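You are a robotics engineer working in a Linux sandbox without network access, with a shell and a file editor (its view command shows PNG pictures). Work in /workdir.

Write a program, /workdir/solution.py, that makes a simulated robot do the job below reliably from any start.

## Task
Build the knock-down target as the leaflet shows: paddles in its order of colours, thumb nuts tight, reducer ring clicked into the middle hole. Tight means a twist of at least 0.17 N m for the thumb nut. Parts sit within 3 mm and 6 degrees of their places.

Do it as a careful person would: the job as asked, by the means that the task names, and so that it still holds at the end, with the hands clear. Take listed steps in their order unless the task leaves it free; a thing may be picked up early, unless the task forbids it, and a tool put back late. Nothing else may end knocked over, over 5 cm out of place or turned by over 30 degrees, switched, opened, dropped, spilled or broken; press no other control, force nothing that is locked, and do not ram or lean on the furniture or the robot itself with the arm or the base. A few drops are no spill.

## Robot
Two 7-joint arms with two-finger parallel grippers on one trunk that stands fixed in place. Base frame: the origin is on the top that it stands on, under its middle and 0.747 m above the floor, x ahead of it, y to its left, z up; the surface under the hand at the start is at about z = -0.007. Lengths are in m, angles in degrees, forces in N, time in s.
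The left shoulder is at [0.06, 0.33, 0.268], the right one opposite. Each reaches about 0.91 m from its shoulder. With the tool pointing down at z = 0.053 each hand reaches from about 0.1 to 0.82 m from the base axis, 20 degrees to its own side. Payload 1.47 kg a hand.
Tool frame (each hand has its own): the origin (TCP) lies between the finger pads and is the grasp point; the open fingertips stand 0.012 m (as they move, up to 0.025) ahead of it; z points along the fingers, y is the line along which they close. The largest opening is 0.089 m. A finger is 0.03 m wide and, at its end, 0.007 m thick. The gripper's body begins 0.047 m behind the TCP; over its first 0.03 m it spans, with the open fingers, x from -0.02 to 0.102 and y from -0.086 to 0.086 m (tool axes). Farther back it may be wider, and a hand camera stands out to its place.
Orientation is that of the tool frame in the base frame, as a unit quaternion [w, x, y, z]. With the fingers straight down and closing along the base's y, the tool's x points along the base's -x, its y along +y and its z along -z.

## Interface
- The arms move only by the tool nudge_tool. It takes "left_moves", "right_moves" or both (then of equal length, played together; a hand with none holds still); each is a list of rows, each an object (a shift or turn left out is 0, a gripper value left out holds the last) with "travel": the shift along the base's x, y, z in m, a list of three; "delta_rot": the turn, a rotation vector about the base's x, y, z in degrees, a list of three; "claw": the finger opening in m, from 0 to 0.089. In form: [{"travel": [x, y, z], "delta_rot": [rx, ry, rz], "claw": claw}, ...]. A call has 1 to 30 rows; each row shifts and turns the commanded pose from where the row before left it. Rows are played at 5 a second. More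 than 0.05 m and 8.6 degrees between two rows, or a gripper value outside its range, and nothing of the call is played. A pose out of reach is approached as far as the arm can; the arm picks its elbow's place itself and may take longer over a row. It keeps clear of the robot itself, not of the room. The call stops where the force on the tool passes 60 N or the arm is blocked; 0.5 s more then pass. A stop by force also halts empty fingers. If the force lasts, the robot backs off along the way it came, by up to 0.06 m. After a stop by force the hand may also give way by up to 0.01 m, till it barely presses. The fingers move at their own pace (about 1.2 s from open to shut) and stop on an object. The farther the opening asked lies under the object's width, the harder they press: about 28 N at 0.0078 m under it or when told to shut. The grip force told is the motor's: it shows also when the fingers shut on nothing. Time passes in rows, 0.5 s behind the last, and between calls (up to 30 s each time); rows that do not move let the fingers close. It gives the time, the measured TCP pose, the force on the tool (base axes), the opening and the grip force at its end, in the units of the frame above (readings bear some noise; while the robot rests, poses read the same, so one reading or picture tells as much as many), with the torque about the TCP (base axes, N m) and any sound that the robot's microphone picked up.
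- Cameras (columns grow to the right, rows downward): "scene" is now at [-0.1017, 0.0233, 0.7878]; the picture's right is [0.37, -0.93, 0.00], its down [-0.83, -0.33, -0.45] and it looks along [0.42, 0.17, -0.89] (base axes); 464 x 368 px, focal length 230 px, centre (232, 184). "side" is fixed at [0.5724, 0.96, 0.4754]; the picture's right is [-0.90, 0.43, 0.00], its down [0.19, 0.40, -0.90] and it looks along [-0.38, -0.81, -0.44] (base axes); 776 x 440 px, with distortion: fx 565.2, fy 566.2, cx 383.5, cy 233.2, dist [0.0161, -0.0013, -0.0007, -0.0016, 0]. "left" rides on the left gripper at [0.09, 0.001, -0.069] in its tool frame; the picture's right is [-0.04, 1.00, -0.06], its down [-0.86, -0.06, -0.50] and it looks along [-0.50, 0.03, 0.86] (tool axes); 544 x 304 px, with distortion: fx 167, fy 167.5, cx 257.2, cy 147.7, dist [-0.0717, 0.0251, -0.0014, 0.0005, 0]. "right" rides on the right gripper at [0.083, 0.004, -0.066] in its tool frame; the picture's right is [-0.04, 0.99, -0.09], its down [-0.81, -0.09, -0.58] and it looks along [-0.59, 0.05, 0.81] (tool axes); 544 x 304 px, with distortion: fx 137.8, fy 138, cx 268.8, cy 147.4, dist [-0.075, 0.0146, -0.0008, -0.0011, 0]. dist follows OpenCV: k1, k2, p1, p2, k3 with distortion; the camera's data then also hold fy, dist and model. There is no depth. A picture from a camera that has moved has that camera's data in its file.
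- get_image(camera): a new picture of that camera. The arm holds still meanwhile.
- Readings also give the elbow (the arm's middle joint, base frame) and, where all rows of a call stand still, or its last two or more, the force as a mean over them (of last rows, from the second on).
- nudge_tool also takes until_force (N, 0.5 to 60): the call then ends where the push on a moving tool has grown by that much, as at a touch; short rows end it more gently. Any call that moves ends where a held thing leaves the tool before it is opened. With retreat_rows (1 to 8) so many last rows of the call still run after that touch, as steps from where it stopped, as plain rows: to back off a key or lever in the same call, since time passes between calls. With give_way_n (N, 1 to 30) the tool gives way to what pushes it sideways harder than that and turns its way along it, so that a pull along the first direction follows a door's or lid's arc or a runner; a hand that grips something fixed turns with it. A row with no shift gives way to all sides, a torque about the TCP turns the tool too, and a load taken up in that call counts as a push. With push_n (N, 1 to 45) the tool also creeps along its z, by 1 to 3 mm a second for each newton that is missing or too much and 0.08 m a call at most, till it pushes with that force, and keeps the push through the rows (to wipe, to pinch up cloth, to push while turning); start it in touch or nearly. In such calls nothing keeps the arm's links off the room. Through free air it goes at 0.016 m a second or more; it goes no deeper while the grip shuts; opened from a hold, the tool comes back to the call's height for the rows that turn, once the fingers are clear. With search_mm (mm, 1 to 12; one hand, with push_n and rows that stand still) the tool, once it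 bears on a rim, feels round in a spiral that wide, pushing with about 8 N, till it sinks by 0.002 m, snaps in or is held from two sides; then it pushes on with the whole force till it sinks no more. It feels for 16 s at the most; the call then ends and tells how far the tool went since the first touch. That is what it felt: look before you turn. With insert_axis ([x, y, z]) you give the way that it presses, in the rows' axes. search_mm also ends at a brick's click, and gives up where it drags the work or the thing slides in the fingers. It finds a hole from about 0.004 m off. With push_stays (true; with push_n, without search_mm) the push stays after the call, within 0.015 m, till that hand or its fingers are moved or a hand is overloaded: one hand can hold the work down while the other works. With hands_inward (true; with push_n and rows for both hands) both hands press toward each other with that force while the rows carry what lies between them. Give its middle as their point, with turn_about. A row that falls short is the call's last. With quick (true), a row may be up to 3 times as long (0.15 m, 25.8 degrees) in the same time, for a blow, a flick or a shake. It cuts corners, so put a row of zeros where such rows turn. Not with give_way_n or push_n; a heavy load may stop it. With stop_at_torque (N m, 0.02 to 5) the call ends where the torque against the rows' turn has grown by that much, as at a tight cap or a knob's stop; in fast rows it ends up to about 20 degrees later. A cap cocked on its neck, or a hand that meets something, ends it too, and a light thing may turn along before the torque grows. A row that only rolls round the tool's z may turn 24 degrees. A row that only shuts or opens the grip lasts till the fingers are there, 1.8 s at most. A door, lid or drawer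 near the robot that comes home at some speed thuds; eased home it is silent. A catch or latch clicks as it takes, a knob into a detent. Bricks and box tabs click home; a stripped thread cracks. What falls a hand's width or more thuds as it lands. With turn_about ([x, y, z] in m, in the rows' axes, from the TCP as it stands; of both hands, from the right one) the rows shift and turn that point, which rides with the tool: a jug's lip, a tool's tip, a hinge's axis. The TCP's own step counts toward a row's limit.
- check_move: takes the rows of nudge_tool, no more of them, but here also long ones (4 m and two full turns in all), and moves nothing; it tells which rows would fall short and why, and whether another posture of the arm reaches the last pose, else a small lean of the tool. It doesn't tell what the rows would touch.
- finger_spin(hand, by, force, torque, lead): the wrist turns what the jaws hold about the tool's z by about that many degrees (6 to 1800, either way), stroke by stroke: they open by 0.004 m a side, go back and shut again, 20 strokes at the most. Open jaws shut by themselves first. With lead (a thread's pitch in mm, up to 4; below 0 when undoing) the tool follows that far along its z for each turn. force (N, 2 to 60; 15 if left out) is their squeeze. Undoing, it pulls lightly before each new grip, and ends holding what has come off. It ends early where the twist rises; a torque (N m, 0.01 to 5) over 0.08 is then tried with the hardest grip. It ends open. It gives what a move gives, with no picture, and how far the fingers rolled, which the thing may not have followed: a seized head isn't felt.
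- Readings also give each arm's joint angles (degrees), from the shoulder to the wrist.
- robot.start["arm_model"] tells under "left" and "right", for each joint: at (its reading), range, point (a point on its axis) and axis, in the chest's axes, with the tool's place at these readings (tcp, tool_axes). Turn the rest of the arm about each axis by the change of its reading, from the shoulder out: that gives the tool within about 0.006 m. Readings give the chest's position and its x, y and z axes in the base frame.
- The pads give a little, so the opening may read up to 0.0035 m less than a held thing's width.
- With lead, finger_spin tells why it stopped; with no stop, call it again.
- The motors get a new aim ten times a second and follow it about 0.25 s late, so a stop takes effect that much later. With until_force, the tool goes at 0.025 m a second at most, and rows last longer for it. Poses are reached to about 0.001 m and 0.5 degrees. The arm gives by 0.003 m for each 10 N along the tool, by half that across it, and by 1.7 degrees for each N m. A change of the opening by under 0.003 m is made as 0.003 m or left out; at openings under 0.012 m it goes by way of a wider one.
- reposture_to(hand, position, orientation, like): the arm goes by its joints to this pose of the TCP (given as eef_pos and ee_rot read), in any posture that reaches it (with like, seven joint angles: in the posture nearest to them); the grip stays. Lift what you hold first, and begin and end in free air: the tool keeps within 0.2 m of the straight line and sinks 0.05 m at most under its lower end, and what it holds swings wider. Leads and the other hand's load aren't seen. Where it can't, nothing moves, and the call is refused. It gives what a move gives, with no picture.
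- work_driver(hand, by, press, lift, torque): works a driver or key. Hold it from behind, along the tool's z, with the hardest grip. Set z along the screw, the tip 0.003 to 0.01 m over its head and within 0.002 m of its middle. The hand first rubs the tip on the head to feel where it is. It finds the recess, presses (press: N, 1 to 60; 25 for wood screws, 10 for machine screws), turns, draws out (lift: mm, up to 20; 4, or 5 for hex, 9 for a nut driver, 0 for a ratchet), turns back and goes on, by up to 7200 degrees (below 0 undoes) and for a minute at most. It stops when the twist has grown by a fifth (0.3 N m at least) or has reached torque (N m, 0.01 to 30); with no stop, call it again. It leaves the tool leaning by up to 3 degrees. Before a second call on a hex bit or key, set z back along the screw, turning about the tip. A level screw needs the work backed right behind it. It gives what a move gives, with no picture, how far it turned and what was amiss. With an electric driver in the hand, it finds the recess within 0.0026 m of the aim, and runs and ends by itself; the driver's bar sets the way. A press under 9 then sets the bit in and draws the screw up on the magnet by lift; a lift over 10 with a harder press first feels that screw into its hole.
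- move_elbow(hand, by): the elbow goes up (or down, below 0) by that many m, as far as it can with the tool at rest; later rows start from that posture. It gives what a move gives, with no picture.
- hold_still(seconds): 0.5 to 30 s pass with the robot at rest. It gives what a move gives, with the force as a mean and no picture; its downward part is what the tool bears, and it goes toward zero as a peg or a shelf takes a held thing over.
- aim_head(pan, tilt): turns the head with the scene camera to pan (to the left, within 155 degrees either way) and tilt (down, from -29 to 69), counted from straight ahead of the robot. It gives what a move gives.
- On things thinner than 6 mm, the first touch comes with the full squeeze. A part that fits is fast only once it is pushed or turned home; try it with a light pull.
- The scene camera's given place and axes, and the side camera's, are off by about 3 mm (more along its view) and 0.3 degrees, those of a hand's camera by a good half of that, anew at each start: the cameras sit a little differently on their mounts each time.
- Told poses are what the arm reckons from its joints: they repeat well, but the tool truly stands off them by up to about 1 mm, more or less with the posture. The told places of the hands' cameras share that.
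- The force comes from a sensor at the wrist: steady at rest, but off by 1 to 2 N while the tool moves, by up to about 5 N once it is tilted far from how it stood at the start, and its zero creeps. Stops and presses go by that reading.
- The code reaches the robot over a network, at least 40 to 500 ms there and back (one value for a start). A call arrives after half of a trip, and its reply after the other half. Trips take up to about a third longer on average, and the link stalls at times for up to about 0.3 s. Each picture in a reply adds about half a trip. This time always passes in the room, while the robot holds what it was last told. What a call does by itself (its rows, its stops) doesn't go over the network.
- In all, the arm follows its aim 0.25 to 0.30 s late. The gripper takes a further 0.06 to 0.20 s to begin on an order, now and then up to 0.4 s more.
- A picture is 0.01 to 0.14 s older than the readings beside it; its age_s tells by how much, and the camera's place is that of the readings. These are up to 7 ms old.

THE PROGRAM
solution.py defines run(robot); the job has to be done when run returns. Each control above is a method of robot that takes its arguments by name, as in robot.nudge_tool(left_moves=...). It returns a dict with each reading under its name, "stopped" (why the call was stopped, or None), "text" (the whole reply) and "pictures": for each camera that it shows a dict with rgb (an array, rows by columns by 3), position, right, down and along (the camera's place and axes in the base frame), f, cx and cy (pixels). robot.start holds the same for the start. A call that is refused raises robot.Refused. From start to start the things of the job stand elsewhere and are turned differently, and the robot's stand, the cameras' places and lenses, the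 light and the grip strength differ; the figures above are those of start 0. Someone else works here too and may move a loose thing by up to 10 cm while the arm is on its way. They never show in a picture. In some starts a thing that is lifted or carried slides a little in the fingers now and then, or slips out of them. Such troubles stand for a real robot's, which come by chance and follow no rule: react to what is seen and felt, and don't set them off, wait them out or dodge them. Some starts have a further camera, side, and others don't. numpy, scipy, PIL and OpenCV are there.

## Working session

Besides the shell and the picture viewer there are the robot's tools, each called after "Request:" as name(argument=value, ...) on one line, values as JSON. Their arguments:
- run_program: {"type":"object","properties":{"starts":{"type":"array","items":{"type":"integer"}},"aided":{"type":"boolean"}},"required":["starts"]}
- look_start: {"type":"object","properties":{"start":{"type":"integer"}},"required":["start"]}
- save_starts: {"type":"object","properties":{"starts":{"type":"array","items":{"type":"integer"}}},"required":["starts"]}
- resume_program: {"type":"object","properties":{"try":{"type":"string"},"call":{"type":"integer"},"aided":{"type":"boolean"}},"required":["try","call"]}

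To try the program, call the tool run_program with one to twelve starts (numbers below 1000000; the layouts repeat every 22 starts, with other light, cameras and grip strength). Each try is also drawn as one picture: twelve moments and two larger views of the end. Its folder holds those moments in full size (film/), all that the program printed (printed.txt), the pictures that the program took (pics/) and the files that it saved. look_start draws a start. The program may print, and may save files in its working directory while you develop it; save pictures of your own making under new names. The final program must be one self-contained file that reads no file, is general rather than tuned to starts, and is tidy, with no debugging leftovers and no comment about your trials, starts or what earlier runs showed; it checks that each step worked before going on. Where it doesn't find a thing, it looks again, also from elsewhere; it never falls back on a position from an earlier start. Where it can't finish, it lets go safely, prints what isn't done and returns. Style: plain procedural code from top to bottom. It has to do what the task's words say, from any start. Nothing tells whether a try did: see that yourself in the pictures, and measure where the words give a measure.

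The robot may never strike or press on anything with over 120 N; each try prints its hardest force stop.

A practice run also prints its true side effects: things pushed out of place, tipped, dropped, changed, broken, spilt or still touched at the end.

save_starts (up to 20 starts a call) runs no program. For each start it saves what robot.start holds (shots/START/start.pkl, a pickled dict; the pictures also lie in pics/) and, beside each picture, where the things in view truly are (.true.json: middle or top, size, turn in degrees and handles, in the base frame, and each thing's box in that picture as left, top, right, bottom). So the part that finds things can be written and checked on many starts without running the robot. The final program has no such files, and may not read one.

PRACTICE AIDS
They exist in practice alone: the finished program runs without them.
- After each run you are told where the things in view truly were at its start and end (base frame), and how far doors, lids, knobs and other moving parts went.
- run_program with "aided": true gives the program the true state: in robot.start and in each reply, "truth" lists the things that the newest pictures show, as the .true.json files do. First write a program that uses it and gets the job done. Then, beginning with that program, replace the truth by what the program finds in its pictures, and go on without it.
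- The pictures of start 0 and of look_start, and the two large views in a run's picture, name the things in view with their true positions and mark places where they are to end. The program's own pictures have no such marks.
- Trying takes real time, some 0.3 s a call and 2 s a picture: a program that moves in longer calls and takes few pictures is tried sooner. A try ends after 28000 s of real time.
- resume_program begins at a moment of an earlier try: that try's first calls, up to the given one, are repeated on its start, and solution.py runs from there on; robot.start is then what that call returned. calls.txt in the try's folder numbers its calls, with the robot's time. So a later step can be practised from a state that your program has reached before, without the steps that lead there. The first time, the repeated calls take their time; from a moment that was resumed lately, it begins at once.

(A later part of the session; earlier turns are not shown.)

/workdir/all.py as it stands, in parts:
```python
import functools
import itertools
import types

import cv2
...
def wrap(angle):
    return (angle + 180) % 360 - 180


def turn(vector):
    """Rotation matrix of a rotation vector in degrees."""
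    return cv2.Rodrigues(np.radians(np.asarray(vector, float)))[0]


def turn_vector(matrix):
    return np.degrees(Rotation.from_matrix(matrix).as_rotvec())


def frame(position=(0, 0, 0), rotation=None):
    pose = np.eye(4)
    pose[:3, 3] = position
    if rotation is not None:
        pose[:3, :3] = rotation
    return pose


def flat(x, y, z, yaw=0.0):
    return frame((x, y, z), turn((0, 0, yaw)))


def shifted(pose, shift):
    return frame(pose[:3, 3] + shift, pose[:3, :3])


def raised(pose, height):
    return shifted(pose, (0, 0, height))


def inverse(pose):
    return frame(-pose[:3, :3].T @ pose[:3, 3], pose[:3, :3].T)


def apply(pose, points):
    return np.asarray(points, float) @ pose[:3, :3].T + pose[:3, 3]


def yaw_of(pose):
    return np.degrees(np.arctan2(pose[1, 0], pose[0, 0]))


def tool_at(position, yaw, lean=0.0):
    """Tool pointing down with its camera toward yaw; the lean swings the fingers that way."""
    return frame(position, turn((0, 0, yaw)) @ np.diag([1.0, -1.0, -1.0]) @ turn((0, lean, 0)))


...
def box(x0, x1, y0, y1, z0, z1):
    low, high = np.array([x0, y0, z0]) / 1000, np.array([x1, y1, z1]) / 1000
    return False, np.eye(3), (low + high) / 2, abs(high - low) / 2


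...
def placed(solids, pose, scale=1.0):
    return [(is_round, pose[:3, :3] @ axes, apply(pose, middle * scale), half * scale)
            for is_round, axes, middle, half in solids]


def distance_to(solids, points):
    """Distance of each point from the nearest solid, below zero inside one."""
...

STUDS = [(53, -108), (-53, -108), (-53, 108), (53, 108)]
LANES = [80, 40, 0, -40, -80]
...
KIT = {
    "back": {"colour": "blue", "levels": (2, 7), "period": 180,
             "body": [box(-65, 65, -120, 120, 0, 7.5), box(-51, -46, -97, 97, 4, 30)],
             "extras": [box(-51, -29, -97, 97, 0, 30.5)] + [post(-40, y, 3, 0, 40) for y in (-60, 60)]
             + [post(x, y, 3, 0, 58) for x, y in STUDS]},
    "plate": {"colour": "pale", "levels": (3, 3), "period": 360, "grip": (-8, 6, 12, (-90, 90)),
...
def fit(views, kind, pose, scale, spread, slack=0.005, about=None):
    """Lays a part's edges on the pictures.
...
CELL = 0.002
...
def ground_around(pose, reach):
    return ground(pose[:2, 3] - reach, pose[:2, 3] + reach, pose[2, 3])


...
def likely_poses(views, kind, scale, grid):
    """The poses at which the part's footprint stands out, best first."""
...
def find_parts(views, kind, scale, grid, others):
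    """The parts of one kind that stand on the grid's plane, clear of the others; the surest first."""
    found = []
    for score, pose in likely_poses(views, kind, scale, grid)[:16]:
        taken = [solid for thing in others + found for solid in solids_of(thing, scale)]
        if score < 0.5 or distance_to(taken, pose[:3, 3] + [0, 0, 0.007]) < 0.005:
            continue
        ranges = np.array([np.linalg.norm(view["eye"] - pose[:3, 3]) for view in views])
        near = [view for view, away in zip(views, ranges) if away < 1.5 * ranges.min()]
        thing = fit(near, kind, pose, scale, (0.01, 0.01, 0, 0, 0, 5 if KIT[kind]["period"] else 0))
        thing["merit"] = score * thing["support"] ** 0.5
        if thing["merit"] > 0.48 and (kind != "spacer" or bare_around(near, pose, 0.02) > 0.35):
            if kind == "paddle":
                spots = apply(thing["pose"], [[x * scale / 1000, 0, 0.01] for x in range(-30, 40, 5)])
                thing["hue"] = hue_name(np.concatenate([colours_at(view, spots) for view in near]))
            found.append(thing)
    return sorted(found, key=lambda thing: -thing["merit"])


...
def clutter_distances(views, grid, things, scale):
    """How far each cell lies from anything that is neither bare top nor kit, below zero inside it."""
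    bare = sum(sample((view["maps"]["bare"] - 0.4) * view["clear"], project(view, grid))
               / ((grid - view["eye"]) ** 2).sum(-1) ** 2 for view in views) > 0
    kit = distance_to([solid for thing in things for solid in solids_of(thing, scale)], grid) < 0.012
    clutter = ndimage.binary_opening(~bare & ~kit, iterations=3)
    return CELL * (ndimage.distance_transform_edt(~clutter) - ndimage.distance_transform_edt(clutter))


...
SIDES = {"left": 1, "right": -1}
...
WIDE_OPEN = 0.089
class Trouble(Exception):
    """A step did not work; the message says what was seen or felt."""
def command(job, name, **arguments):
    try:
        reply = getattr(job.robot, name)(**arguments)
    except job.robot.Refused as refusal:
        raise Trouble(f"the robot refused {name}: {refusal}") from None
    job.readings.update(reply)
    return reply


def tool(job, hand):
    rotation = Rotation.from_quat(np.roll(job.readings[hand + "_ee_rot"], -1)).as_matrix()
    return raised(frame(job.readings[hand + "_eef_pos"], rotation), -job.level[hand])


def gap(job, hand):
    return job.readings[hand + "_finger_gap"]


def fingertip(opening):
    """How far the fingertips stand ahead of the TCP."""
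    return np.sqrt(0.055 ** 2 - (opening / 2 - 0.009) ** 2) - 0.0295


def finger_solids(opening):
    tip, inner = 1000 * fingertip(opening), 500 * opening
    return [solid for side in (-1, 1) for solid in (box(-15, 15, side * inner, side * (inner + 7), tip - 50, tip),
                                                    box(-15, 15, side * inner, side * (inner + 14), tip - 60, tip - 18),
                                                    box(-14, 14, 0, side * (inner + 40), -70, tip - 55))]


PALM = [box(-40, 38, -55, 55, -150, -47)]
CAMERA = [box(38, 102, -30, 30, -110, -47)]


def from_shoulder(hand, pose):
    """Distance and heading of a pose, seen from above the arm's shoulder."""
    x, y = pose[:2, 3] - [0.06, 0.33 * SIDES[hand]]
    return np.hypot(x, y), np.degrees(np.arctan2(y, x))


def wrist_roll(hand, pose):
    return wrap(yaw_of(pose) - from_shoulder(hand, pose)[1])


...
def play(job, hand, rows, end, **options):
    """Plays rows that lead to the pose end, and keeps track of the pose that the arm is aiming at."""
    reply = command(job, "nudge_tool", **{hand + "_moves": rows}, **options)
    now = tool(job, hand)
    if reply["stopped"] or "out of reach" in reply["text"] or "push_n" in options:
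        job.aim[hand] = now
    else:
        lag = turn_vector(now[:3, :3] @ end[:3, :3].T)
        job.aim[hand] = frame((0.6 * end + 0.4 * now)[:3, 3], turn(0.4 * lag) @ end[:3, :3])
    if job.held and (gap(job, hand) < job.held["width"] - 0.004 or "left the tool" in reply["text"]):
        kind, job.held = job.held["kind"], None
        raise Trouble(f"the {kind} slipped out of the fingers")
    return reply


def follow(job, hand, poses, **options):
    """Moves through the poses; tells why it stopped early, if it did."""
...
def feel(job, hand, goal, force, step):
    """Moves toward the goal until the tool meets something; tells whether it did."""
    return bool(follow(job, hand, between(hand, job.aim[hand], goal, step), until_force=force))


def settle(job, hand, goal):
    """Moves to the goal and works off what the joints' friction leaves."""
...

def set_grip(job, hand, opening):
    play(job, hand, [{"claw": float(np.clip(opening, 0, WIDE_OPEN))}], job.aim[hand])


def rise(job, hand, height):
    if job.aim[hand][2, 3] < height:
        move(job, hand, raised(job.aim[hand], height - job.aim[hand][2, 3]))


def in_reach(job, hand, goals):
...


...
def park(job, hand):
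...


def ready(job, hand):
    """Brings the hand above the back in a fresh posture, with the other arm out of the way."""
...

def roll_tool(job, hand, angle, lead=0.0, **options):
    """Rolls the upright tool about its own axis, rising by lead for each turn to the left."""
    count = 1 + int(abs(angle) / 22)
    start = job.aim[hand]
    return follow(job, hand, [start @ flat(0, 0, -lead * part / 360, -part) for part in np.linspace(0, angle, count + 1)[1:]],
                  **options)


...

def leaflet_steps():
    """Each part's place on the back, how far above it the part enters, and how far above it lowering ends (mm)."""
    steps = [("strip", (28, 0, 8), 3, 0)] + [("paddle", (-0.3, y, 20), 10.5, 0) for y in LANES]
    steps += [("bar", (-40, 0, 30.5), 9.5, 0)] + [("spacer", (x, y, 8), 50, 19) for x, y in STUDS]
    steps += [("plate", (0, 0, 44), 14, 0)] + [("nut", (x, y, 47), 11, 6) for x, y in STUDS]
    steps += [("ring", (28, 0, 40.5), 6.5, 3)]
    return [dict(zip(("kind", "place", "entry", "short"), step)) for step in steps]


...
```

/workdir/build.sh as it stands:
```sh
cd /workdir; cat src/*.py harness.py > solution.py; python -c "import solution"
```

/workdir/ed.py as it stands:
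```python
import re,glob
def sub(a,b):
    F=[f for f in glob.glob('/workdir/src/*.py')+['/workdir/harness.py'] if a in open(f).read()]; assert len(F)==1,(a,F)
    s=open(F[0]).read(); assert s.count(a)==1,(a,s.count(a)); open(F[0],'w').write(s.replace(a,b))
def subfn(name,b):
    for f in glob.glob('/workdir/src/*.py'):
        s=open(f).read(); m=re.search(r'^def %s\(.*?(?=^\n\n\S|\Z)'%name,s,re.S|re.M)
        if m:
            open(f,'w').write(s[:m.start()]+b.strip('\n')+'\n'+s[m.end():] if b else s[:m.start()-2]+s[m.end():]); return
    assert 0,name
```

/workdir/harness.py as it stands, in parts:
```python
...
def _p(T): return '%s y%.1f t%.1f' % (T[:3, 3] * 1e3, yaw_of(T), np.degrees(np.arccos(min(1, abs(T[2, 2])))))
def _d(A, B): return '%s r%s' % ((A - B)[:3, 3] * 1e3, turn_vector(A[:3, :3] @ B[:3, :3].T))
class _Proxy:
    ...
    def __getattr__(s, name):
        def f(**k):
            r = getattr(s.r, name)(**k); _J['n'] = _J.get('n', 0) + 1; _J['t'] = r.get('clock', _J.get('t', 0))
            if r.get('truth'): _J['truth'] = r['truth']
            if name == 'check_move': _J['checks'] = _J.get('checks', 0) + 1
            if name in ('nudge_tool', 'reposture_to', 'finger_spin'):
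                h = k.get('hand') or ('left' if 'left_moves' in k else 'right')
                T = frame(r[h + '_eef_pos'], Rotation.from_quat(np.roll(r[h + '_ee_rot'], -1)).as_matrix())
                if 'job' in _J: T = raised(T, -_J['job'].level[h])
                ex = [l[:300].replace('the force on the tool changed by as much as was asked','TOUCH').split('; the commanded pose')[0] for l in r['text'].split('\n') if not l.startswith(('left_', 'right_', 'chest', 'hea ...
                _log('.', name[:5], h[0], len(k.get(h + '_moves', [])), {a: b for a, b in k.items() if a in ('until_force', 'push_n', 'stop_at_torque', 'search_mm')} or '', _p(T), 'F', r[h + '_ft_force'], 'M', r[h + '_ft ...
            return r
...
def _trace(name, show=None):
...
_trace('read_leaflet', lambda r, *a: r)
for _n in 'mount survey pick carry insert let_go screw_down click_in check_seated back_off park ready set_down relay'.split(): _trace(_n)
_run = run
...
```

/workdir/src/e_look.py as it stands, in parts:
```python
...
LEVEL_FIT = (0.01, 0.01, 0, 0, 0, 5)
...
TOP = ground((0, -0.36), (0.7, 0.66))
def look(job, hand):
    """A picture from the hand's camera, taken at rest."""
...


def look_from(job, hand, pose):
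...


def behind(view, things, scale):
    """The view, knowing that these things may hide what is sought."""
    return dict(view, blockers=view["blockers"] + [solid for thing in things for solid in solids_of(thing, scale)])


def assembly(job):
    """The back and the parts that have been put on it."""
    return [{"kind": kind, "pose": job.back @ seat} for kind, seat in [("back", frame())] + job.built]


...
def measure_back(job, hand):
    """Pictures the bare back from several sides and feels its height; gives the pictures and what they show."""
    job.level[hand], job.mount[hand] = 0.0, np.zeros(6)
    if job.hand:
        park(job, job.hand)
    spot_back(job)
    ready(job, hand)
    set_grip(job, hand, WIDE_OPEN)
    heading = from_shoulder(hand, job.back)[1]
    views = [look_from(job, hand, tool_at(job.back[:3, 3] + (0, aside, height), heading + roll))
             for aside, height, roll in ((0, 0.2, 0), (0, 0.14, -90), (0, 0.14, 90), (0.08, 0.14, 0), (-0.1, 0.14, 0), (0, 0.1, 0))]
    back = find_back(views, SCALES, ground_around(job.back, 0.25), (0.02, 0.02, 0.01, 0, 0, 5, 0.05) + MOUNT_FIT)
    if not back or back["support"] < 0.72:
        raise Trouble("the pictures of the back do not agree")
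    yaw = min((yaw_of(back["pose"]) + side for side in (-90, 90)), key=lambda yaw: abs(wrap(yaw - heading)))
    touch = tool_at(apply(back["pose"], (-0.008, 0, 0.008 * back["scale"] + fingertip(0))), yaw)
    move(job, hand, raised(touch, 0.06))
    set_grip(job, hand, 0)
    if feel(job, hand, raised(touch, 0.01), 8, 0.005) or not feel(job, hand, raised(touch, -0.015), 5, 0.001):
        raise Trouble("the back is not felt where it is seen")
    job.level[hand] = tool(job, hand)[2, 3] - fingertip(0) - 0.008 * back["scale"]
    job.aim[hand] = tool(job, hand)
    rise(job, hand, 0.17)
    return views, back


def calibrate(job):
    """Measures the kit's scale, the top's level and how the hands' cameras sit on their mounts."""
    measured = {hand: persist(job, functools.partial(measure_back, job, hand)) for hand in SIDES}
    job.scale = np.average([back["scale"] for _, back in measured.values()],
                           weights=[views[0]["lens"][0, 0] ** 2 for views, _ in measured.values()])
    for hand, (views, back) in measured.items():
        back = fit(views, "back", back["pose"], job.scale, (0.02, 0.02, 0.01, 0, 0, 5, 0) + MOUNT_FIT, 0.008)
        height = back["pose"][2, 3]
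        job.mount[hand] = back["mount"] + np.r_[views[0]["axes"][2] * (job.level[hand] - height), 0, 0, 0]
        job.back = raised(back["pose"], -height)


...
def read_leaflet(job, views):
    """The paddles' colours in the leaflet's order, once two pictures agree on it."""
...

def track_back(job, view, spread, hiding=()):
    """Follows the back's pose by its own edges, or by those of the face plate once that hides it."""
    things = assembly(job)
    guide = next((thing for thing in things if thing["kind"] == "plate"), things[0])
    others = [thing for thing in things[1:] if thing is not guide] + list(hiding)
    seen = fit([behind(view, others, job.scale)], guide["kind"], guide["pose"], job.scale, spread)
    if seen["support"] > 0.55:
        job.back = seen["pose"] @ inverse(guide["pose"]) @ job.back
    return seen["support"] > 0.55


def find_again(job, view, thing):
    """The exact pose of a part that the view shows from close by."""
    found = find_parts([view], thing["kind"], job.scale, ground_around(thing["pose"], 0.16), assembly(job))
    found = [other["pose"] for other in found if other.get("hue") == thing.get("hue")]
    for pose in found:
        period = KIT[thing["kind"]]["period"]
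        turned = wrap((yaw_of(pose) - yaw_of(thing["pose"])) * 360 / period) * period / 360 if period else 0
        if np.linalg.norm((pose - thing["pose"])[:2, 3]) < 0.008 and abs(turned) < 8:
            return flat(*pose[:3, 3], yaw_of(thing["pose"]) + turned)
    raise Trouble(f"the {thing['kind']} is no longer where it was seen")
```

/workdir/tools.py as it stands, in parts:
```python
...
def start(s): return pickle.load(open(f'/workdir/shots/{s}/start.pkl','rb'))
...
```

```bash
cd /workdir && cp -r src src_v1 && cat > /tmp/e1.py <<'EOF'
import sys; sys.path.insert(0,'/workdir')
from ed import *
sub('import itertools\nimport types','import itertools\nimport re\nimport types')
sub('''def tool_at(position''','''def tilt_of(pose):
    return np.degrees(np.arccos(np.clip(pose[2, 2], -1, 1)))


def apart(first, second):
    """The distance between two poses, seen from above."""
    return np.linalg.norm((first - second)[:2, 3])


def along(corners, step, least=1):
    """Evenly spaced points on the line through the corners, without the first corner."""
    lengths = np.r_[0, np.cumsum(np.linalg.norm(np.diff(corners, axis=0), axis=1))]
    stops = np.linspace(0, lengths[-1], max(least, 1 + int(lengths[-1] / step)) + 1)[1:]
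    return np.stack([np.interp(stops, lengths, values) for values in np.transpose(corners)], 1)


def tool_at(position''')
sub('STUDS = [(53, -108), (-53, -108), (-53, 108), (53, 108)]','STUDS = [(53, 108), (-53, 108), (-53, -108), (53, -108)]')
subfn('solids_of','''
def solids_of(things, scale):
    return [solid for thing in things for part in ("body", "extras")
            for solid in placed(KIT[thing["kind"]].get(part, []), thing["pose"], scale)]
''')
sub('''        taken = [solid for thing in others + found for solid in solids_of(thing, scale)]
        if score < 0.5 or distance_to(taken, pose''','''        if score < 0.5 or distance_to(solids_of(others + found, scale), pose''')
sub('distance_to([solid for thing in things for solid in solids_of(thing, scale)], grid)','distance_to(solids_of(things, scale), grid)')
sub('view["blockers"] + [solid for thing in things for solid in solids_of(thing, scale)])','view["blockers"] + solids_of(things, scale))')
# arms
sub('''    job.readings.update(reply)
''','''    job.readings.update(reply)
    job.sounds += " ".join(re.findall("heard:.*", reply.get("text", "")))
''')
sub('''CAMERA = [box(38, 102, -30, 30, -110, -47)]
''','''HAND = PALM + [box(38, 102, -30, 30, -110, -47), box(-70, 70, -70, 70, -330, -190)]
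''')
subfn('between','''
def between(hand, start, goal, step, angle=8.0, via=()):
    """Poses on the way to the goal, turning the way round that the wrist can go."""
    spin = np.diff([from_shoulder(hand, pose)[1] + wrist_roll(hand, pose) for pose in (start, goal)])[0]
    rest = turn_vector(turn((0, 0, -spin)) @ goal[:3, :3] @ start[:3, :3].T)
    points = along([start[:3, 3], *via, goal[:3, 3]], step, 1 + int((abs(spin) + np.linalg.norm(rest)) / angle))
    return [frame(point, turn((0, 0, share * spin)) @ turn(share * rest) @ start[:3, :3])
            for point, share in zip(points, np.linspace(0, 1, len(points) + 1)[1:])]
''')
sub('''        kind, job.held = job.held["kind"], None
        raise Trouble(f"the {kind} slipped''','''        kind, job.held = job.held["kind"], None
        job.last_seen = now
        raise Trouble(f"the {kind} slipped''')
subfn('move','''
def move(job, hand, goal, step=0.035, via=()):
    stopped = follow(job, hand, between(hand, job.aim[hand], goal, step, via=via))
    if stopped:
        raise Trouble(f"the {hand} arm stopped: {stopped}")
''')
sub('''def set_grip(job''','''def roll_tool(job, hand, angle, lead=0.0, **options):
    """Rolls the upright tool about its own axis, rising by lead for each turn to the left."""
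    parts = np.linspace(0, angle, 2 + int(abs(angle) / 22))[1:]
    return follow(job, hand, [job.aim[hand] @ flat(0, 0, -lead * part / 360, -part) for part in parts], **options)


def set_grip(job''')
sub('''def rise(job, hand, height):''','''def touch(job, hand, point, yaw, opening, force=5):
    """Lowers the fingertips on what should have its top at the point; tells how much higher they find it."""
    goal = tool_at(point + (0, 0, fingertip(opening)), yaw)
    move(job, hand, raised(goal, 0.06))
    set_grip(job, hand, opening)
    if not feel(job, hand, raised(goal, 0.012), 6, 0.005):
        feel(job, hand, raised(goal, -0.012 - force / 1500), force, 0.0012)
    return (tool(job, hand) - goal)[2, 3]


def rise(job, hand, height):''')
# calibration
sub('''    touch = tool_at(apply(back["pose"], (-0.008, 0, 0.008 * back["scale"] + fingertip(0))), yaw)
    move(job, hand, raised(touch, 0.06))
    set_grip(job, hand, 0)
    if feel(job, hand, raised(touch, 0.01), 8, 0.005) or not feel(job, hand, raised(touch, -0.015), 5, 0.001):
        raise Trouble("the back is not felt where it is seen")
    job.level[hand] = tool(job, hand)[2, 3] - fingertip(0) - 0.008 * back["scale"]
''','''    higher = touch(job, hand, apply(back["pose"], (-0.008, 0, 0.008 * back["scale"])), yaw, 0.006)
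    if abs(higher) > 0.011:
        raise Trouble("the back is not felt where it is seen")
    job.level[hand] = back["pose"][2, 3] + higher
''')
sub('''    measured = {hand: persist(job, functools.partial(measure_back, job, hand)) for hand in SIDES}''','''    measured = {hand: persist(job, measure_back, hand) for hand in SIDES}''')
subfn('assembly','''
def assembly(job, added=()):
    """The back and the parts that have been put on it."""
    steps = [{"kind": "back", "seat": frame()}, *job.done, *added]
    return [dict(step, pose=job.back @ step["seat"]) for step in steps]
''')
subfn('survey','''
def survey(job):
    """Looks over the whole top for the parts that are still needed, each attempt from elsewhere; gives the views."""
    ready(job, "right")
    set_grip(job, "right", WIDE_OPEN)
    rise(job, "right", 0.22)
    x = (0.31, 0.31, 0.37, 0.23)[job.attempt % 4]
    views = [look_from(job, "right", tool_at((x, y, 0.28), 90, 25) @ frame((-0.09, 0, 0.067)))
             for y in np.linspace(0.38, -0.16, 5)]
    job.loose = []
    for kind in KIT:
        needed = sum(step["kind"] == kind for step in job.steps)
        if needed:
            found = find_parts(views, kind, job.scale, TOP, assembly(job) + job.loose)
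            job.loose += sorted(found, key=lambda thing: doubts(job, thing))[:needed]
    job.clutter = clutter_distances(views, TOP, assembly(job) + job.loose, job.scale)
    return views
''')
sub('''def survey(job)''','''def doubts(job, thing):
    """How often a part has been sought in vain just where this one is seen."""
    return sum(apart(thing["pose"], pose) < 0.008 for pose in job.misses)


def survey(job)''')
subfn('track_back','''
def measure_again(job, view, start, spread, added=()):
    """The back's pose near start, by its own edges or by the face plate's once that hides it: (support, pose)."""
    things = [dict(thing, pose=start @ thing["seat"]) for thing in assembly(job, added)]
    guide = max(things, key=lambda thing: thing["kind"] == "plate")
    view = behind(view, [thing for thing in things[1:] if thing is not guide], job.scale)
    seen = fit([view], guide["kind"], guide["pose"], job.scale, spread)
    return seen["support"], flat(*seen["pose"][:2, 3], 0, yaw_of(seen["pose"]))


def track_back(job, view, added=()):
    """Brings the back's pose up to date, searching around if it has been moved; tells whether it was found."""
    fits = [measure_again(job, view, job.back, LEVEL_FIT, added)]
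    if fits[0][0] < 0.8:
        guide = max(assembly(job, added), key=lambda thing: thing["kind"] == "plate")
        for _, pose in likely_poses([view], guide["kind"], job.scale, ground_around(guide["pose"], 0.28))[:3]:
            fits.append(measure_again(job, view, turned_like(pose, job.back, 180), LEVEL_FIT, added))
    support, pose = max(fits, key=lambda result: result[0])
    if support > 0.6:
        job.back = pose
    return support > 0.6


def turned_like(pose, other, period):
    """Of the level poses that look the same, the one that is turned most like the other."""
    turned = wrap((yaw_of(pose) - yaw_of(other)) * 360 / period) * period / 360 if period else 0
    return flat(*pose[:2, 3], 0, yaw_of(other) + turned)
''')
subfn('find_again','''
def find_again(job, view, thing):
    """The exact pose of a part that the view shows from close by."""
    kind, before = thing["kind"], thing["pose"]
    for other in find_parts([view], kind, job.scale, ground_around(before, 0.16), assembly(job)):
        pose = turned_like(other["pose"], before, KIT[kind]["period"])
        if other.get("hue") == thing.get("hue") and apart(pose, before) < 0.008 and abs(yaw_of(pose @ inverse(before))) < 8:
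            return pose
    job.misses.append(before)
    raise Trouble(f"the {kind} is no longer where it was seen")
''')
EOF
python /tmp/e1.py
cat > src/f_plan.py <<'EOF'


# ---------------------------------------------------------------- planning grips and ways

SPARE = 0.01
CARRY_HEIGHT = 0.085
UPRIGHT, LEANING, STEEP = (0,), (0, 15, 30, 45, -20), (62, 70)


def points_on(boxes, step):
    clouds = []
    for _, axes, middle, half in boxes:
        cloud = np.stack(np.meshgrid(*[np.linspace(-1, 1, int(2 * size / step) + 2) for size in half]), -1)
        clouds.append(cloud[abs(cloud).max(-1) == 1] * half @ axes.T + middle)
    return np.concatenate(clouds)


def width_of(job, kind):
    return KIT[kind]["grip"][2] * job.scale / 1000


def grip_on(job, kind, yaw, lean):
    """The tool's pose in the frame of a part that it grips."""
    x, tips = np.array(KIT[kind]["grip"][:2]) * job.scale / 1000
    height = max(tips, 0.002 + 0.015 * abs(np.sin(np.radians(lean)))) + 0.005
    depth = 0 if lean in STEEP else 0.005
    return tool_at((x, 0, height), yaw, lean) @ frame((0, 0, depth - fingertip(width_of(job, kind))))


def on_map(values, points):
    cells = (points[..., :2] - TOP[0, 0, :2]) / CELL
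    return ndimage.map_coordinates(values, np.moveaxis(cells, -1, 0), order=0, mode="nearest")


def others_than(job, thing):
    return assembly(job) + [other for other in job.loose if other is not thing]


def awkwardness(job, hand, pose, opening, things):
    """How much is against having the open hand at this pose; infinite where it would touch something."""
    fingers, body = apply(pose, points_on(finger_solids(opening), 0.008)), apply(pose, points_on(HAND, 0.014))
    roll = abs(wrist_roll(hand, pose))
    if fingers[:, 2].min() < -0.0005 or body[:, 2].min() < 0.012 or roll > 160:
        return np.inf
    solids = solids_of([thing for thing in things if apart(thing["pose"], pose) < 0.3], job.scale)
    room = min(distance_to(solids, fingers[fingers[:, 2] < 0.085]).min(initial=1),
               distance_to(solids, body[body[:, 2] < 0.095]).min(initial=1) - 0.006, body[:, 2].min() - 0.011)
    if room < 0.001:
        return np.inf
    overhang = np.max(0.03 - on_map(job.clutter, body) - 0.3 * body[:, 2])
    return max(0.008 - room, 0) / 0.003 + max(overhang, 0) / 0.02 + (roll / 160) ** 4


def way_through(*ends):
    """The tool's poses down to each end and up again, with some room to correct."""
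    shifts = [(0, 0, 0.09), (0.004, 0.004, 0), (-0.004, 0.004, 0), (0, -0.005, 0), (0, 0, 0.09)]
    return [shifted(end, shift) for end in ends for shift in shifts]


def best_grip(job, hand, thing, place, leans):
    """The best way for the hand to bring the part to the place, as (grip, turn of the part there), or None."""
    kind, others = thing["kind"], others_than(job, thing)
    yaws, period, opening = KIT[kind]["grip"][3], KIT[kind]["period"] or 15, width_of(job, kind) + SPARE
    poses, costs = {}, {}
    for yaw, lean in itertools.product(yaws, leans):
        for end, part in (("grasp", thing["pose"]), ("release", place)):
            pose = poses[end, yaw, lean] = part @ grip_on(job, kind, yaw, lean)
            costs[end, yaw, lean] = awkwardness(job, hand, pose, opening, others) + abs(lean) / 12
        costs["release", yaw, lean] -= 5 * pose[:2, 0] @ (job.back - place)[:2, 3]

    def cost(pair):
        return sum(costs[end] for end in pair) + np.ptp([wrist_roll(hand, poses[end]) for end in pair]) / 240

    @functools.lru_cache(None)
    def reached(*ends):
        return in_reach(job, hand, way_through(*[poses[end] for end in ends]))

    pairs = [(("grasp", first, lean), ("release", second, lean))
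             for first, second, lean in itertools.product(yaws, yaws, leans) if (second - first) % period == 0]
    for grasp, release in sorted((pair for pair in pairs if cost(pair) < np.inf), key=cost):
        if reached(grasp) and reached(release) and reached(grasp, release):
            return grip_on(job, kind, *grasp[1:]), flat(0, 0, 0, release[1] - grasp[1])
    return None


def strain(hand, *poses):
    """How far the poses lie outside the arm's comfortable range; infinite if out of its reach."""
    distances = [from_shoulder(hand, pose)[0] for pose in poses]
    return np.inf if max(distances) > 0.82 else 40 * max(0.22 - min(distances), 0) + 20 * max(max(distances) - 0.6, 0)


def plan(job, things, place, lean_groups):
    """Readies a hand that can bring one of the parts to the place; gives (hand, part, grip, turn) or None."""
    def effort(hand, thing):
        return (strain(hand, thing["pose"], place) + (hand != job.hand) + 2 * apart(thing["pose"], place)
                + 5 * doubts(job, thing))

    hands = sorted(SIDES, key=lambda hand: min(effort(hand, thing) for thing in things))
    for leans, hand in itertools.product(lean_groups, hands):
        choice = sorted((thing for thing in things if effort(hand, thing) < np.inf), key=functools.partial(effort, hand))
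        if choice:
            ready(job, hand)
        for thing in choice:
            grip = best_grip(job, hand, thing, place, leans)
            if grip:
                return hand, thing, *grip
    return None


def free_places(job, thing):
    """A few poses on bare top where the part has room and the hands reach it well, the best first."""
    room = np.minimum(job.clutter, distance_to(solids_of(others_than(job, thing), job.scale), TOP))
    cloud = points_on(solids_of([dict(thing, pose=frame())], job.scale), 0.02)
    turns = (0, 90, -90) if KIT[thing["kind"]]["period"] else (0,)
    rated = []
    for spot, yaw in itertools.product(TOP[::10, ::10].reshape(-1, 3), turns):
        pose = flat(*spot, yaw_of(thing["pose"]) + yaw)
        clear, strains = on_map(room, apply(pose, cloud)).min(), [strain(hand, pose) for hand in SIDES]
        if clear > 0.008 and min(strains) < 1:
            rated.append((min(sum(strains), 2) + 3 * apart(pose, thing["pose"]) - 60 * min(clear, 0.06), pose))
    places = []
    for _, pose in sorted(rated, key=lambda entry: entry[0]):
        if len(places) < 3 and all(apart(pose, other) > 0.06 for other in places):
            places.append(pose)
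    return places


def way_round(job, hand, goal):
    """Corners of a way to the goal that takes a small held part around the assembly rather than across it."""
    extent = abs(points_on(solids_of([dict(job.held, pose=frame())], job.scale), 1)[:, :2]).max()
    half = np.array([0.065, 0.12]) * job.scale + extent + 0.015
    start, (x, y), (goal_x, goal_y, z) = job.aim[hand], half + 0.005, apply(inverse(job.back), goal[:3, 3])
    corners = apply(job.back, [(x, y, z), (x, -y, z), (-x, -y, z), (-x, y, z)])
    gates = apply(job.back, [(x, goal_y, z), (-x, goal_y, z), (goal_x, y, z), (goal_x, -y, z)])

    def cost(via):
        points = along([start[:3, 3], *via, goal[:3, 3]], 0.005)
        across = (abs(apply(inverse(job.back), points)[:, :2]) < half).all(1)
        return len(via) + np.sum(1 + 4 * across + 10 * (on_map(job.clutter, points) < 0.04))

    ways = [(*first, gate) for count in range(3) for first in itertools.permutations(corners, count) for gate in gates]
    for via in sorted([()] + ways, key=cost)[:6] if extent < 0.06 else ():
        if in_reach(job, hand, between(hand, start, goal, 0.06, 45, via)):
            return via
    return ()
EOF
cat > src/g_job.py <<'EOF'


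# ---------------------------------------------------------------- handling parts

def pick(job, hand, thing, grip):
    """Takes the part and lifts it."""
    kind, width = thing["kind"], width_of(job, thing["kind"])
    set_grip(job, hand, 0.07)
    move(job, hand, raised(thing["pose"] @ grip, 0.15))
    move(job, hand, raised(thing["pose"] @ grip, CARRY_HEIGHT))
    if not thing.get("astray"):
        thing["pose"] = find_again(job, look(job, hand), thing)
    grasp = job.last_seen = thing["pose"] @ grip
    set_grip(job, hand, width + SPARE)
    if not feel(job, hand, raised(grasp, 0.02), 6, 0.005):
        feel(job, hand, grasp, 6, 0.003)
    if np.linalg.norm((tool(job, hand) - grasp)[:3, 3]) < 0.003:
        set_grip(job, hand, width - 0.009)
    if abs(gap(job, hand) - width) > 0.003:
        job.misses.append(thing["pose"])
        raise Trouble(f"the fingers did not get hold of the {kind}")
    in_hand = squeezed(inverse(tool(job, hand)) @ thing["pose"], inverse(grip))
    job.held = dict(thing, width=gap(job, hand), in_hand=in_hand)
    job.loose = [other for other in job.loose if other is not thing]
    move(job, hand, raised(job.aim[hand], CARRY_HEIGHT), 0.02)


def squeezed(in_hand, planned):
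    """Closing fingers centre a part between them and square it to the pads; its place along them stays."""
    tipped = turn_vector(in_hand[:3, :3] @ planned[:3, :3].T) * (0, 1, 0)
    return frame(in_hand[:3, 3] * (1, 0, 1) + planned[:3, 3] * (0, 1, 0), turn(tipped) @ planned[:3, :3])


def tool_for(job, pose):
    """Where the tool has to be for the held part to have this pose."""
    return pose @ inverse(job.held["in_hand"])


def carry(job, hand, place):
    goal = tool_for(job, raised(place, CARRY_HEIGHT - place[2, 3]))
    move(job, hand, goal, 0.022, way_round(job, hand, goal))


def let_go(job, hand):
    width, job.held, job.last_seen = job.held["width"], None, tool(job, hand)
    set_grip(job, hand, width + 0.8 * SPARE)
    move(job, hand, raised(job.aim[hand], 0.09), 0.02)


def set_down(job, hand):
    """Puts the held part on the top, at the place that is kept free for it."""
    thing = job.held
    rise(job, hand, tool_for(job, thing["pose"])[2, 3] + CARRY_HEIGHT)
    carry(job, hand, thing["pose"])
    if not feel(job, hand, raised(tool_for(job, thing["pose"]), 0.012), 6, 0.005):
        feel(job, hand, raised(tool_for(job, thing["pose"]), -0.008), 5, 0.0015)
    let_go(job, hand)
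    job.loose.append(thing)


def lay_out(job, thing):
    """Brings a part that lies badly to a free place on the top, and stands it upright there."""
    toppled = tilt_of(thing["pose"]) > 50
    for place, _ in itertools.product(free_places(job, thing), range(1 + toppled)):
        chosen = plan(job, [thing], place, [STEEP if toppled else LEANING])
        if chosen:
            hand, _, grip, turned = chosen
            pick(job, hand, thing, grip)
            job.held.update(pose=place @ turned, astray=False)
            set_down(job, hand)
            return
        if toppled:
            thing["pose"] = thing["pose"] @ frame((0, 0, top_of(thing["kind"], job.scale)), turn((180, 0, 0)))
    job.last_seen = thing["pose"]
    job.misses.append(thing["pose"])
    raise Trouble(f"no hand can take the {thing['kind']} as it lies")


def insert(job, hand, step):
    """Lowers the held part into its seat, feeling round where it lands on a rim; tells whether it went right in."""
    entry, rest, most = np.array(step["heights"]) * job.scale / 1000
    view = behind(look(job, hand), [dict(job.held, pose=tool(job, hand) @ job.held["in_hand"])], job.scale)
    support, back = measure_again(job, view, job.back, (0.001, 0.001, 0, 0, 0, 0.2))
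    if support > 0.55:
        job.back = back
    goal = tool_for(job, job.back @ step["seat"])
    if feel(job, hand, raised(goal, entry + 0.009), 6, 0.005):
        raise Trouble(f"something is in the way above the {step['kind']}'s place")
    settle(job, hand, raised(goal, entry + 0.004))
    feel(job, hand, raised(goal, rest - 0.006), 6, 0.0012)
    if (tool(job, hand) - goal)[2, 3] > rest + 0.0015:
        play(job, hand, [{"travel": [0, 0, 0]}] * 3, goal, push_n=8, search_mm=4, insert_axis=[0, 0, -1])
    height = (tool(job, hand) - goal)[2, 3]
    if height > most or apart(tool(job, hand), goal) > 0.007:
        raise Trouble(f"the {step['kind']} does not go into its place")
    return height < rest + 0.0015


def bring(job, step):
    """Takes the step's part from the top to its seat; tells whether it plainly sits there."""
    kind = step["kind"]
    for thing in [thing for thing in job.loose if thing.get("astray")]:
        lay_out(job, thing)
    if not parts_for(job, step):
        raise Trouble(f"no loose {kind} is to be seen")
    seat = frame(np.array(step["place"]) * job.scale / 1000)
    lean_groups = [LEANING] if kind == "spacer" else [UPRIGHT, LEANING]
    chosen = plan(job, parts_for(job, step), job.back @ seat, lean_groups)
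    if not chosen:
        lay_out(job, min(parts_for(job, step), key=lambda thing: doubts(job, thing)))
        chosen = plan(job, parts_for(job, step)[-1:], job.back @ seat, lean_groups)
    if not chosen:
        raise Trouble(f"no hand can bring the {kind} to its place")
    hand, thing, grip, turned = chosen
    before = job.back
    if not track_back(job, look(job, hand)) or apart(job.back, before) > 0.01:
        raise Trouble("the back is no longer where it was")
    pick(job, hand, thing, grip)
    step["seat"] = seat @ turned
    carry(job, hand, job.back @ step["seat"])
    went_in = insert(job, hand, step)
    let_go(job, hand)
    return went_in and seen_seated(job, hand, step) > 0.6


# ---------------------------------------------------------------- checking and fastening

def resting_pose(job, step):
    """Where the step's part lies before it is fastened."""
    loose = step["kind"] in ("nut", "ring")
    return raised(job.back @ step["seat"], loose * step["heights"][1] * job.scale / 1000)


def seen_seated(job, hand, step):
    """From 0 to 1: how clearly the hand's camera shows the step's part in its seat."""
    view = look(job, hand)
    track_back(job, view, [step])
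    seat = resting_pose(job, step)
    seen = fit([behind(view, assembly(job), job.scale)], step["kind"], seat, job.scale, (0.003, 0.003, 0, 0, 0, 2))
    miss = inverse(seat) @ seen["pose"]
    return seen["support"] if np.linalg.norm(miss[:3, 3]) < 0.003 and abs(yaw_of(miss)) < 4 else 0


def hover(job, step):
    """Brings an open hand upright above the step's seat; gives that hand and its grip."""
    seat = resting_pose(job, step)
    chosen = plan(job, [dict(step, pose=seat)], seat, [UPRIGHT])
    if not chosen:
        raise Trouble(f"no hand gets above the {step['kind']}")
    hand, _, grip, _ = chosen
    set_grip(job, hand, 0.07)
    track_back(job, look(job, hand), [step])
    move(job, hand, raised(resting_pose(job, step) @ grip, 0.075))
    return hand, grip


def press_on(job, hand, step, grip, force):
    """Presses on the part with the fingertips; tells how far it stands above its seat."""
    kind, seat = step["kind"], job.back @ step["seat"]
    top = apply(seat, (grip[0, 3], 0, top_of(kind, job.scale)))
    height = touch(job, hand, top, yaw_of(seat @ grip), min(width_of(job, kind) - 0.005, 0.012), force)
    move(job, hand, raised(job.aim[hand], 0.06), 0.02)
    return height


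def inspect(job, step):
    """Tells by sight and by touch whether the step's part is in its seat."""
    hand, grip = hover(job, step)
    if seen_seated(job, hand, step) < 0.25:
        return False
    allowed = (resting_pose(job, step) - step["seat"])[2, 3]
    return -0.003 < press_on(job, hand, step, grip, 5) < allowed + 0.002


def click_in(job, step):
    """Presses the ring down, harder and harder, until it has snapped in."""
    hand, grip = hover(job, step)
    for force in (15, 26, 37, 48):
        if press_on(job, hand, step, grip, force) < 0.002 and "snap" in job.sounds:
            return
    raise Trouble("the ring does not click in")


def twist(job, hand):
    """The torque about the upright tool, as the mean of a few readings."""
    return np.mean([command(job, "hold_still", seconds=0.5)[hand + "_ft_torque"][2] for _ in range(3)])


def tighten(job, hand, goal):
    """Grips the nut hard and turns it little by little until the twist reaches the goal; gives the most it felt."""
    idle, most = twist(job, hand), 0.0
    set_grip(job, hand, 0)
    for _ in range(16):
        roll_tool(job, hand, -3)
        felt = job.readings[hand + "_ft_torque"][2] - idle
        most = max(most, twist(job, hand) - idle if felt > goal - 0.08 else felt)
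        if most >= goal:
            break
    return most


def screw_down(job, step):
    """Turns the nut down its stud, stroke by stroke, until it is tight."""
    hand, grip = hover(job, step)
    width, lowest = width_of(job, "nut"), job.back @ step["seat"] @ grip
    heading, roll = from_shoulder(hand, lowest)[1], wrist_roll(hand, lowest)

    def at(roll, turned):
        return tool_at(lowest[:3, 3] + (0, 0, max(0.005 - PITCH * turned / 360, 0)), heading + roll)

    set_grip(job, hand, width + SPARE)
    if feel(job, hand, at(roll, 0), 6, 0.004):
        raise Trouble("the fingers do not get down beside the nut")
    low, high = (next((end for end in np.arange(side * 150, roll, -side * 15)
                       if in_reach(job, hand, [at(end + side * 10, 0)])), roll) for side in (-1, 1))
    elbow = job.readings[hand + "_elbow"][2]
    turned, snug, goals = 0, False, list(TWISTS)
    while turned < 3200 and goals and high - low > 50:
        roll_tool(job, hand, high - wrist_roll(hand, job.aim[hand]))
        if job.readings[hand + "_elbow"][2] < elbow - 0.015:
            command(job, "move_elbow", hand=hand, by=0.1)
        settle(job, hand, at(high, turned))
        felt = 0
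        if snug:
            felt = tighten(job, hand, goals[0])
            snug = felt > 0.13
        else:
            set_grip(job, hand, width - 0.005)
            snug = roll_tool(job, hand, low - high, PITCH, stop_at_torque=0.08)
        if gap(job, hand) < width - 0.0035:
            raise Trouble("the nut is not between the fingers")
        turned += high - wrist_roll(hand, tool(job, hand))
        set_grip(job, hand, width + SPARE)
        if felt > 0.13 and felt >= goals.pop(0):
            move(job, hand, raised(job.aim[hand], 0.06), 0.02)
            if abs(press_on(job, hand, step, grip, 5)) < 0.0025:
                return
            raise Trouble("the nut is stuck above the plate")
    raise Trouble("the nut does not get tight")


# ---------------------------------------------------------------- the job

def leaflet_steps():
    """Each part's place on the back, and how far above it the part enters, comes to rest, and may be let go (mm)."""
    steps = [("strip", (28, 0, 8), (3, 0, 5))] + [("paddle", (-0.3, y, 20), (10.5, 0, 6.5)) for y in LANES]
    steps += [("bar", (-40, 0, 30.5), (9.5, 0, 6.5))] + [("spacer", (x, y, 8), (50, 20, 30)) for x, y in STUDS]
    steps += [("plate", (0, 0, 44), (14, 0, 8))] + [("nut", (x, y, 47), (11, 5, 9)) for x, y in STUDS]
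    steps += [("ring", (28, 0, 40.5), (6.5, 3, 6))]
    return [dict(zip(("kind", "place", "heights"), step)) for step in steps]


def take_stock(job):
    order = read_leaflet(job, survey(job))
    for step, hue in zip([step for step in job.steps if step["kind"] == "paddle"], order):
        step["hue"] = hue


def mount(job, step):
    """Does one step of the leaflet, or what an earlier attempt has left of it."""
    if not ("seat" in step and inspect(job, step)):
        if job.attempt:
            look_again(job, step)
        if not (bring(job, step) or inspect(job, step)):
            raise Trouble(f"the {step['kind']} does not sit in its place")
    if step["kind"] == "nut":
        screw_down(job, step)
    if step["kind"] == "ring":
        click_in(job, step)


def back_off(job):
    """Sets a held part down and lifts the hand away."""
    if job.held:
        set_down(job, job.hand)
    elif job.hand:
        set_grip(job, job.hand, gap(job, job.hand) + 0.006)
        rise(job, job.hand, 0.17)


def persist(job, action, *arguments):
    """Does the action; after a failure backs off and tries again."""
    for job.attempt in range(ATTEMPTS):
        try:
            if job.attempt:
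                back_off(job)
            return action(job, *arguments)
        except Trouble as trouble:
            if job.attempt == ATTEMPTS - 1:
                raise
            print(f"Trying again: {trouble}.")


def run(robot):
    job = types.SimpleNamespace(robot=robot, readings=dict(robot.start), sounds="", level=dict.fromkeys(SIDES, 0.0),
                                aim={}, mount={}, hand=None, held=None, back=None, scale=1.0, loose=[], clutter=None,
                                misses=[], last_seen=None, attempt=0, steps=leaflet_steps(), done=[])
    try:
        for hand in SIDES:
            job.aim[hand] = tool(job, hand)
            move(job, hand, shifted(job.aim[hand], (-0.05, 0, 0.36 - job.aim[hand][2, 3])))
        for hand in SIDES:
            park(job, hand)
        calibrate(job)
        persist(job, take_stock)
        while job.steps:
            job.sounds, job.last_seen = "", None
            persist(job, mount, job.steps[0])
            job.done.append(job.steps.pop(0))
        print("The target is built.")
    except Trouble as trouble:
        print(f"Giving up: {trouble}. Not done: {', '.join(step['kind'] for step in job.steps)}.")
    with contextlib.suppress(Trouble):
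        back_off(job)
        if job.hand:
            park(job, job.hand)
EOF
cat > /tmp/e2.py <<'EOF'
import sys; sys.path.insert(0,'/workdir')
from ed import *
sub('import functools\n','import contextlib\nimport functools\n')
sub('''def resting_pose(job, step):''','''PITCH = 0.001
TWISTS = (0.25, 0.23, 0.21, 0.19)


def resting_pose(job, step):''')
sub('''def leaflet_steps():''','''ATTEMPTS = 8


def leaflet_steps():''')
sub('''def solids_of(things''','''def top_of(kind, scale):
    return scale * max((middle + abs(axes) @ half)[2] for _, axes, middle, half in KIT[kind]["body"] + KIT[kind].get("extras", []))


def solids_of(things''')
open('/workdir/src/e_look.py','a').write('''

def parts_for(job, step):
    return [thing for thing in job.loose if (thing["kind"], thing.get("hue")) == (step["kind"], step.get("hue"))]


def look_around(job, spot):
    """Close views of a spot from several sides."""
    hand = min(SIDES, key=lambda hand: strain(hand, spot) + (hand != job.hand))
    ready(job, hand)
    set_grip(job, hand, WIDE_OPEN)
    distance, heading = from_shoulder(hand, spot)
    above = apply(flat(*spot[:2, 3], 0.16, heading), (np.clip(distance, 0.24, 0.64) - distance, 0, 0))
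    poses = [tool_at(above, heading + roll) for roll in (-135, -45, 45, 135)]
    poses = [pose if awkwardness(job, hand, pose, WIDE_OPEN, []) < 1 else raised(pose, 0.07) for pose in poses]
    return [look_from(job, hand, pose) for pose in poses if in_reach(job, hand, [pose])]


def look_again(job, step):
    """Finds the back and the parts anew after something went wrong."""
    if job.last_seen is not None:
        look_around(job, job.last_seen)
    ready(job, "right")
    track_back(job, look(job, "right"))
    survey(job)
''')
EOF
python /tmp/e2.py
```

```text
(no output)
```

```bash
cd /workdir && cat > /tmp/e3.py <<'EOF'
import sys; sys.path.insert(0,'/workdir')
from ed import *
subfn('seen_seated','''
def seen_seated(job, hand, step, support, tolerance):
    """Tells whether the hand's camera shows the step's part in its seat."""
    view = look(job, hand)
    track_back(job, view, [step])
    seat = resting_pose(job, step)
    seen = fit([behind(view, assembly(job), job.scale)], step["kind"], seat, job.scale, (0.003, 0.003, 0, 0, 0, 2))
    miss = inverse(seat) @ seen["pose"]
    return seen["support"] > support and np.linalg.norm(miss[:3, 3]) < tolerance and abs(yaw_of(miss)) < 4
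''')
sub('seen_seated(job, hand, step) > 0.6','seen_seated(job, hand, step, 0.6, 0.0025)')
sub('if seen_seated(job, hand, step) < 0.25:','if not seen_seated(job, hand, step, 0.25, 0.005):')
sub('raised(resting_pose(job, step) @ grip, 0.075)','raised(resting_pose(job, step) @ grip, 0.09)')
# harness
sub("""'g', r[h + '_finger_gap'], r[h + '_grip_force'], _truth""","""'g', r[h + '_finger_gap'], r[h + '_grip_force'], 'J3 %.0f' % r[h + '_joint angles'][2], _truth""")
sub("if name in ('nudge_tool', 'reposture_to', 'finger_spin'):","if name in ('nudge_tool', 'reposture_to', 'finger_spin', 'move_elbow'):")
s=open('/workdir/harness.py').read()
import re
s=re.sub(r"_trace\('plan'.*\n","""_trace('plan', lambda r, job, things, place, *a, **k: '%s checks %s' % (r and '%s grasp %s release %s' % (r[0], _p(r[1]['pose'] @ r[2]), _p(place @ r[3] @ r[2])), _J.pop('checks', 0)))\n""",s)
s=re.sub(r"_trace\('seen_in_hand'.*\n","",s)
s=re.sub(r"_trace\('height_above'.*\n","""_trace('touch', lambda r, *a: '%.1f' % (r * 1e3))
_trace('twist', lambda r, *a: '%.2f' % r)
_trace('tighten', lambda r, job, hand, goal: '%.2f of %.2f' % (r, goal))
_trace('seen_seated', lambda r, *a: r)
_trace('inspect', lambda r, *a: r)
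_trace('way_round', lambda r, job, hand, goal: [(v[:2] * 1e3).round() for v in r])
_trace('insert', lambda r, job, hand, step: '%s %s' % (r, _d(tool(job, hand), tool_for(job, job.back @ step['seat']))))
""",s)
s=s.replace("screw_down click_in check_seated back_off park ready set_down relay","screw_down click_in hover back_off park ready set_down lay_out look_again look_around")
open('/workdir/harness.py','w').write(s)
EOF
python /tmp/e3.py; sh build.sh; python -m pyflakes all.py 2>/dev/null | head; cat > lint.py <<'EOF'
import ast,builtins,glob,symtable
src=''.join(open(f).read() for f in sorted(glob.glob('/workdir/src/*.py')))
t=symtable.symtable(src,'x','exec'); top={s.get_name() for s in t.get_symbols() if s.is_assigned() or s.is_imported()}
def walk(t):
    for c in t.get_children():
        for s in c.get_symbols():
            if s.is_global() and s.get_name() not in top and not hasattr(builtins,s.get_name()): print('undefined',c.get_name(),s.get_name())
        walk(c)
walk(t)
tree=ast.parse(src); used={n.id for n in ast.walk(tree) if isinstance(n,ast.Name) and isinstance(n.ctx,ast.Load)}
print('unused',top-used-{'run'})
F={f.name:f for f in tree.body if isinstance(f,ast.FunctionDef)}
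for f in F.values():
    ld={n.id for n in ast.walk(f) if isinstance(n,ast.Name) and isinstance(n.ctx,ast.Load)}
    st={n.id for n in ast.walk(f) if isinstance(n,ast.Name) and isinstance(n.ctx,ast.Store)}|{a.arg for a in f.args.args}
    if st-ld-{'_'}: print('unused local',f.name,st-ld-{'_'})
    if st&set(F): print('shadows',f.name,st&set(F))
    for n in ast.walk(f):
        if isinstance(n,ast.Call) and isinstance(n.func,ast.Name) and n.func.id in F and n.func.id not in st and not any(isinstance(a,ast.Starred) for a in n.args):
            g=F[n.func.id].args; k=len(n.args)+sum(x.arg in [a.arg for a in g.args] for x in n.keywords)
            if k<len(g.args)-len(g.defaults) or (len(n.args)>len(g.args) and not g.vararg): print('args',f.name,n.func.id,n.lineno)
print('long',[i+1 for i,l in enumerate(src.split('\n')) if len(l)>120], len(src.split('\n')))
EOF
python lint.py
```

```text
unused {'sight_lines'}
shadows corrected {'mount'}
shadows nearest_edges {'along'}
shadows fit {'mount'}
unused local look_again {'step'}
long [260, 399, 807, 901, 1029] 1398
```

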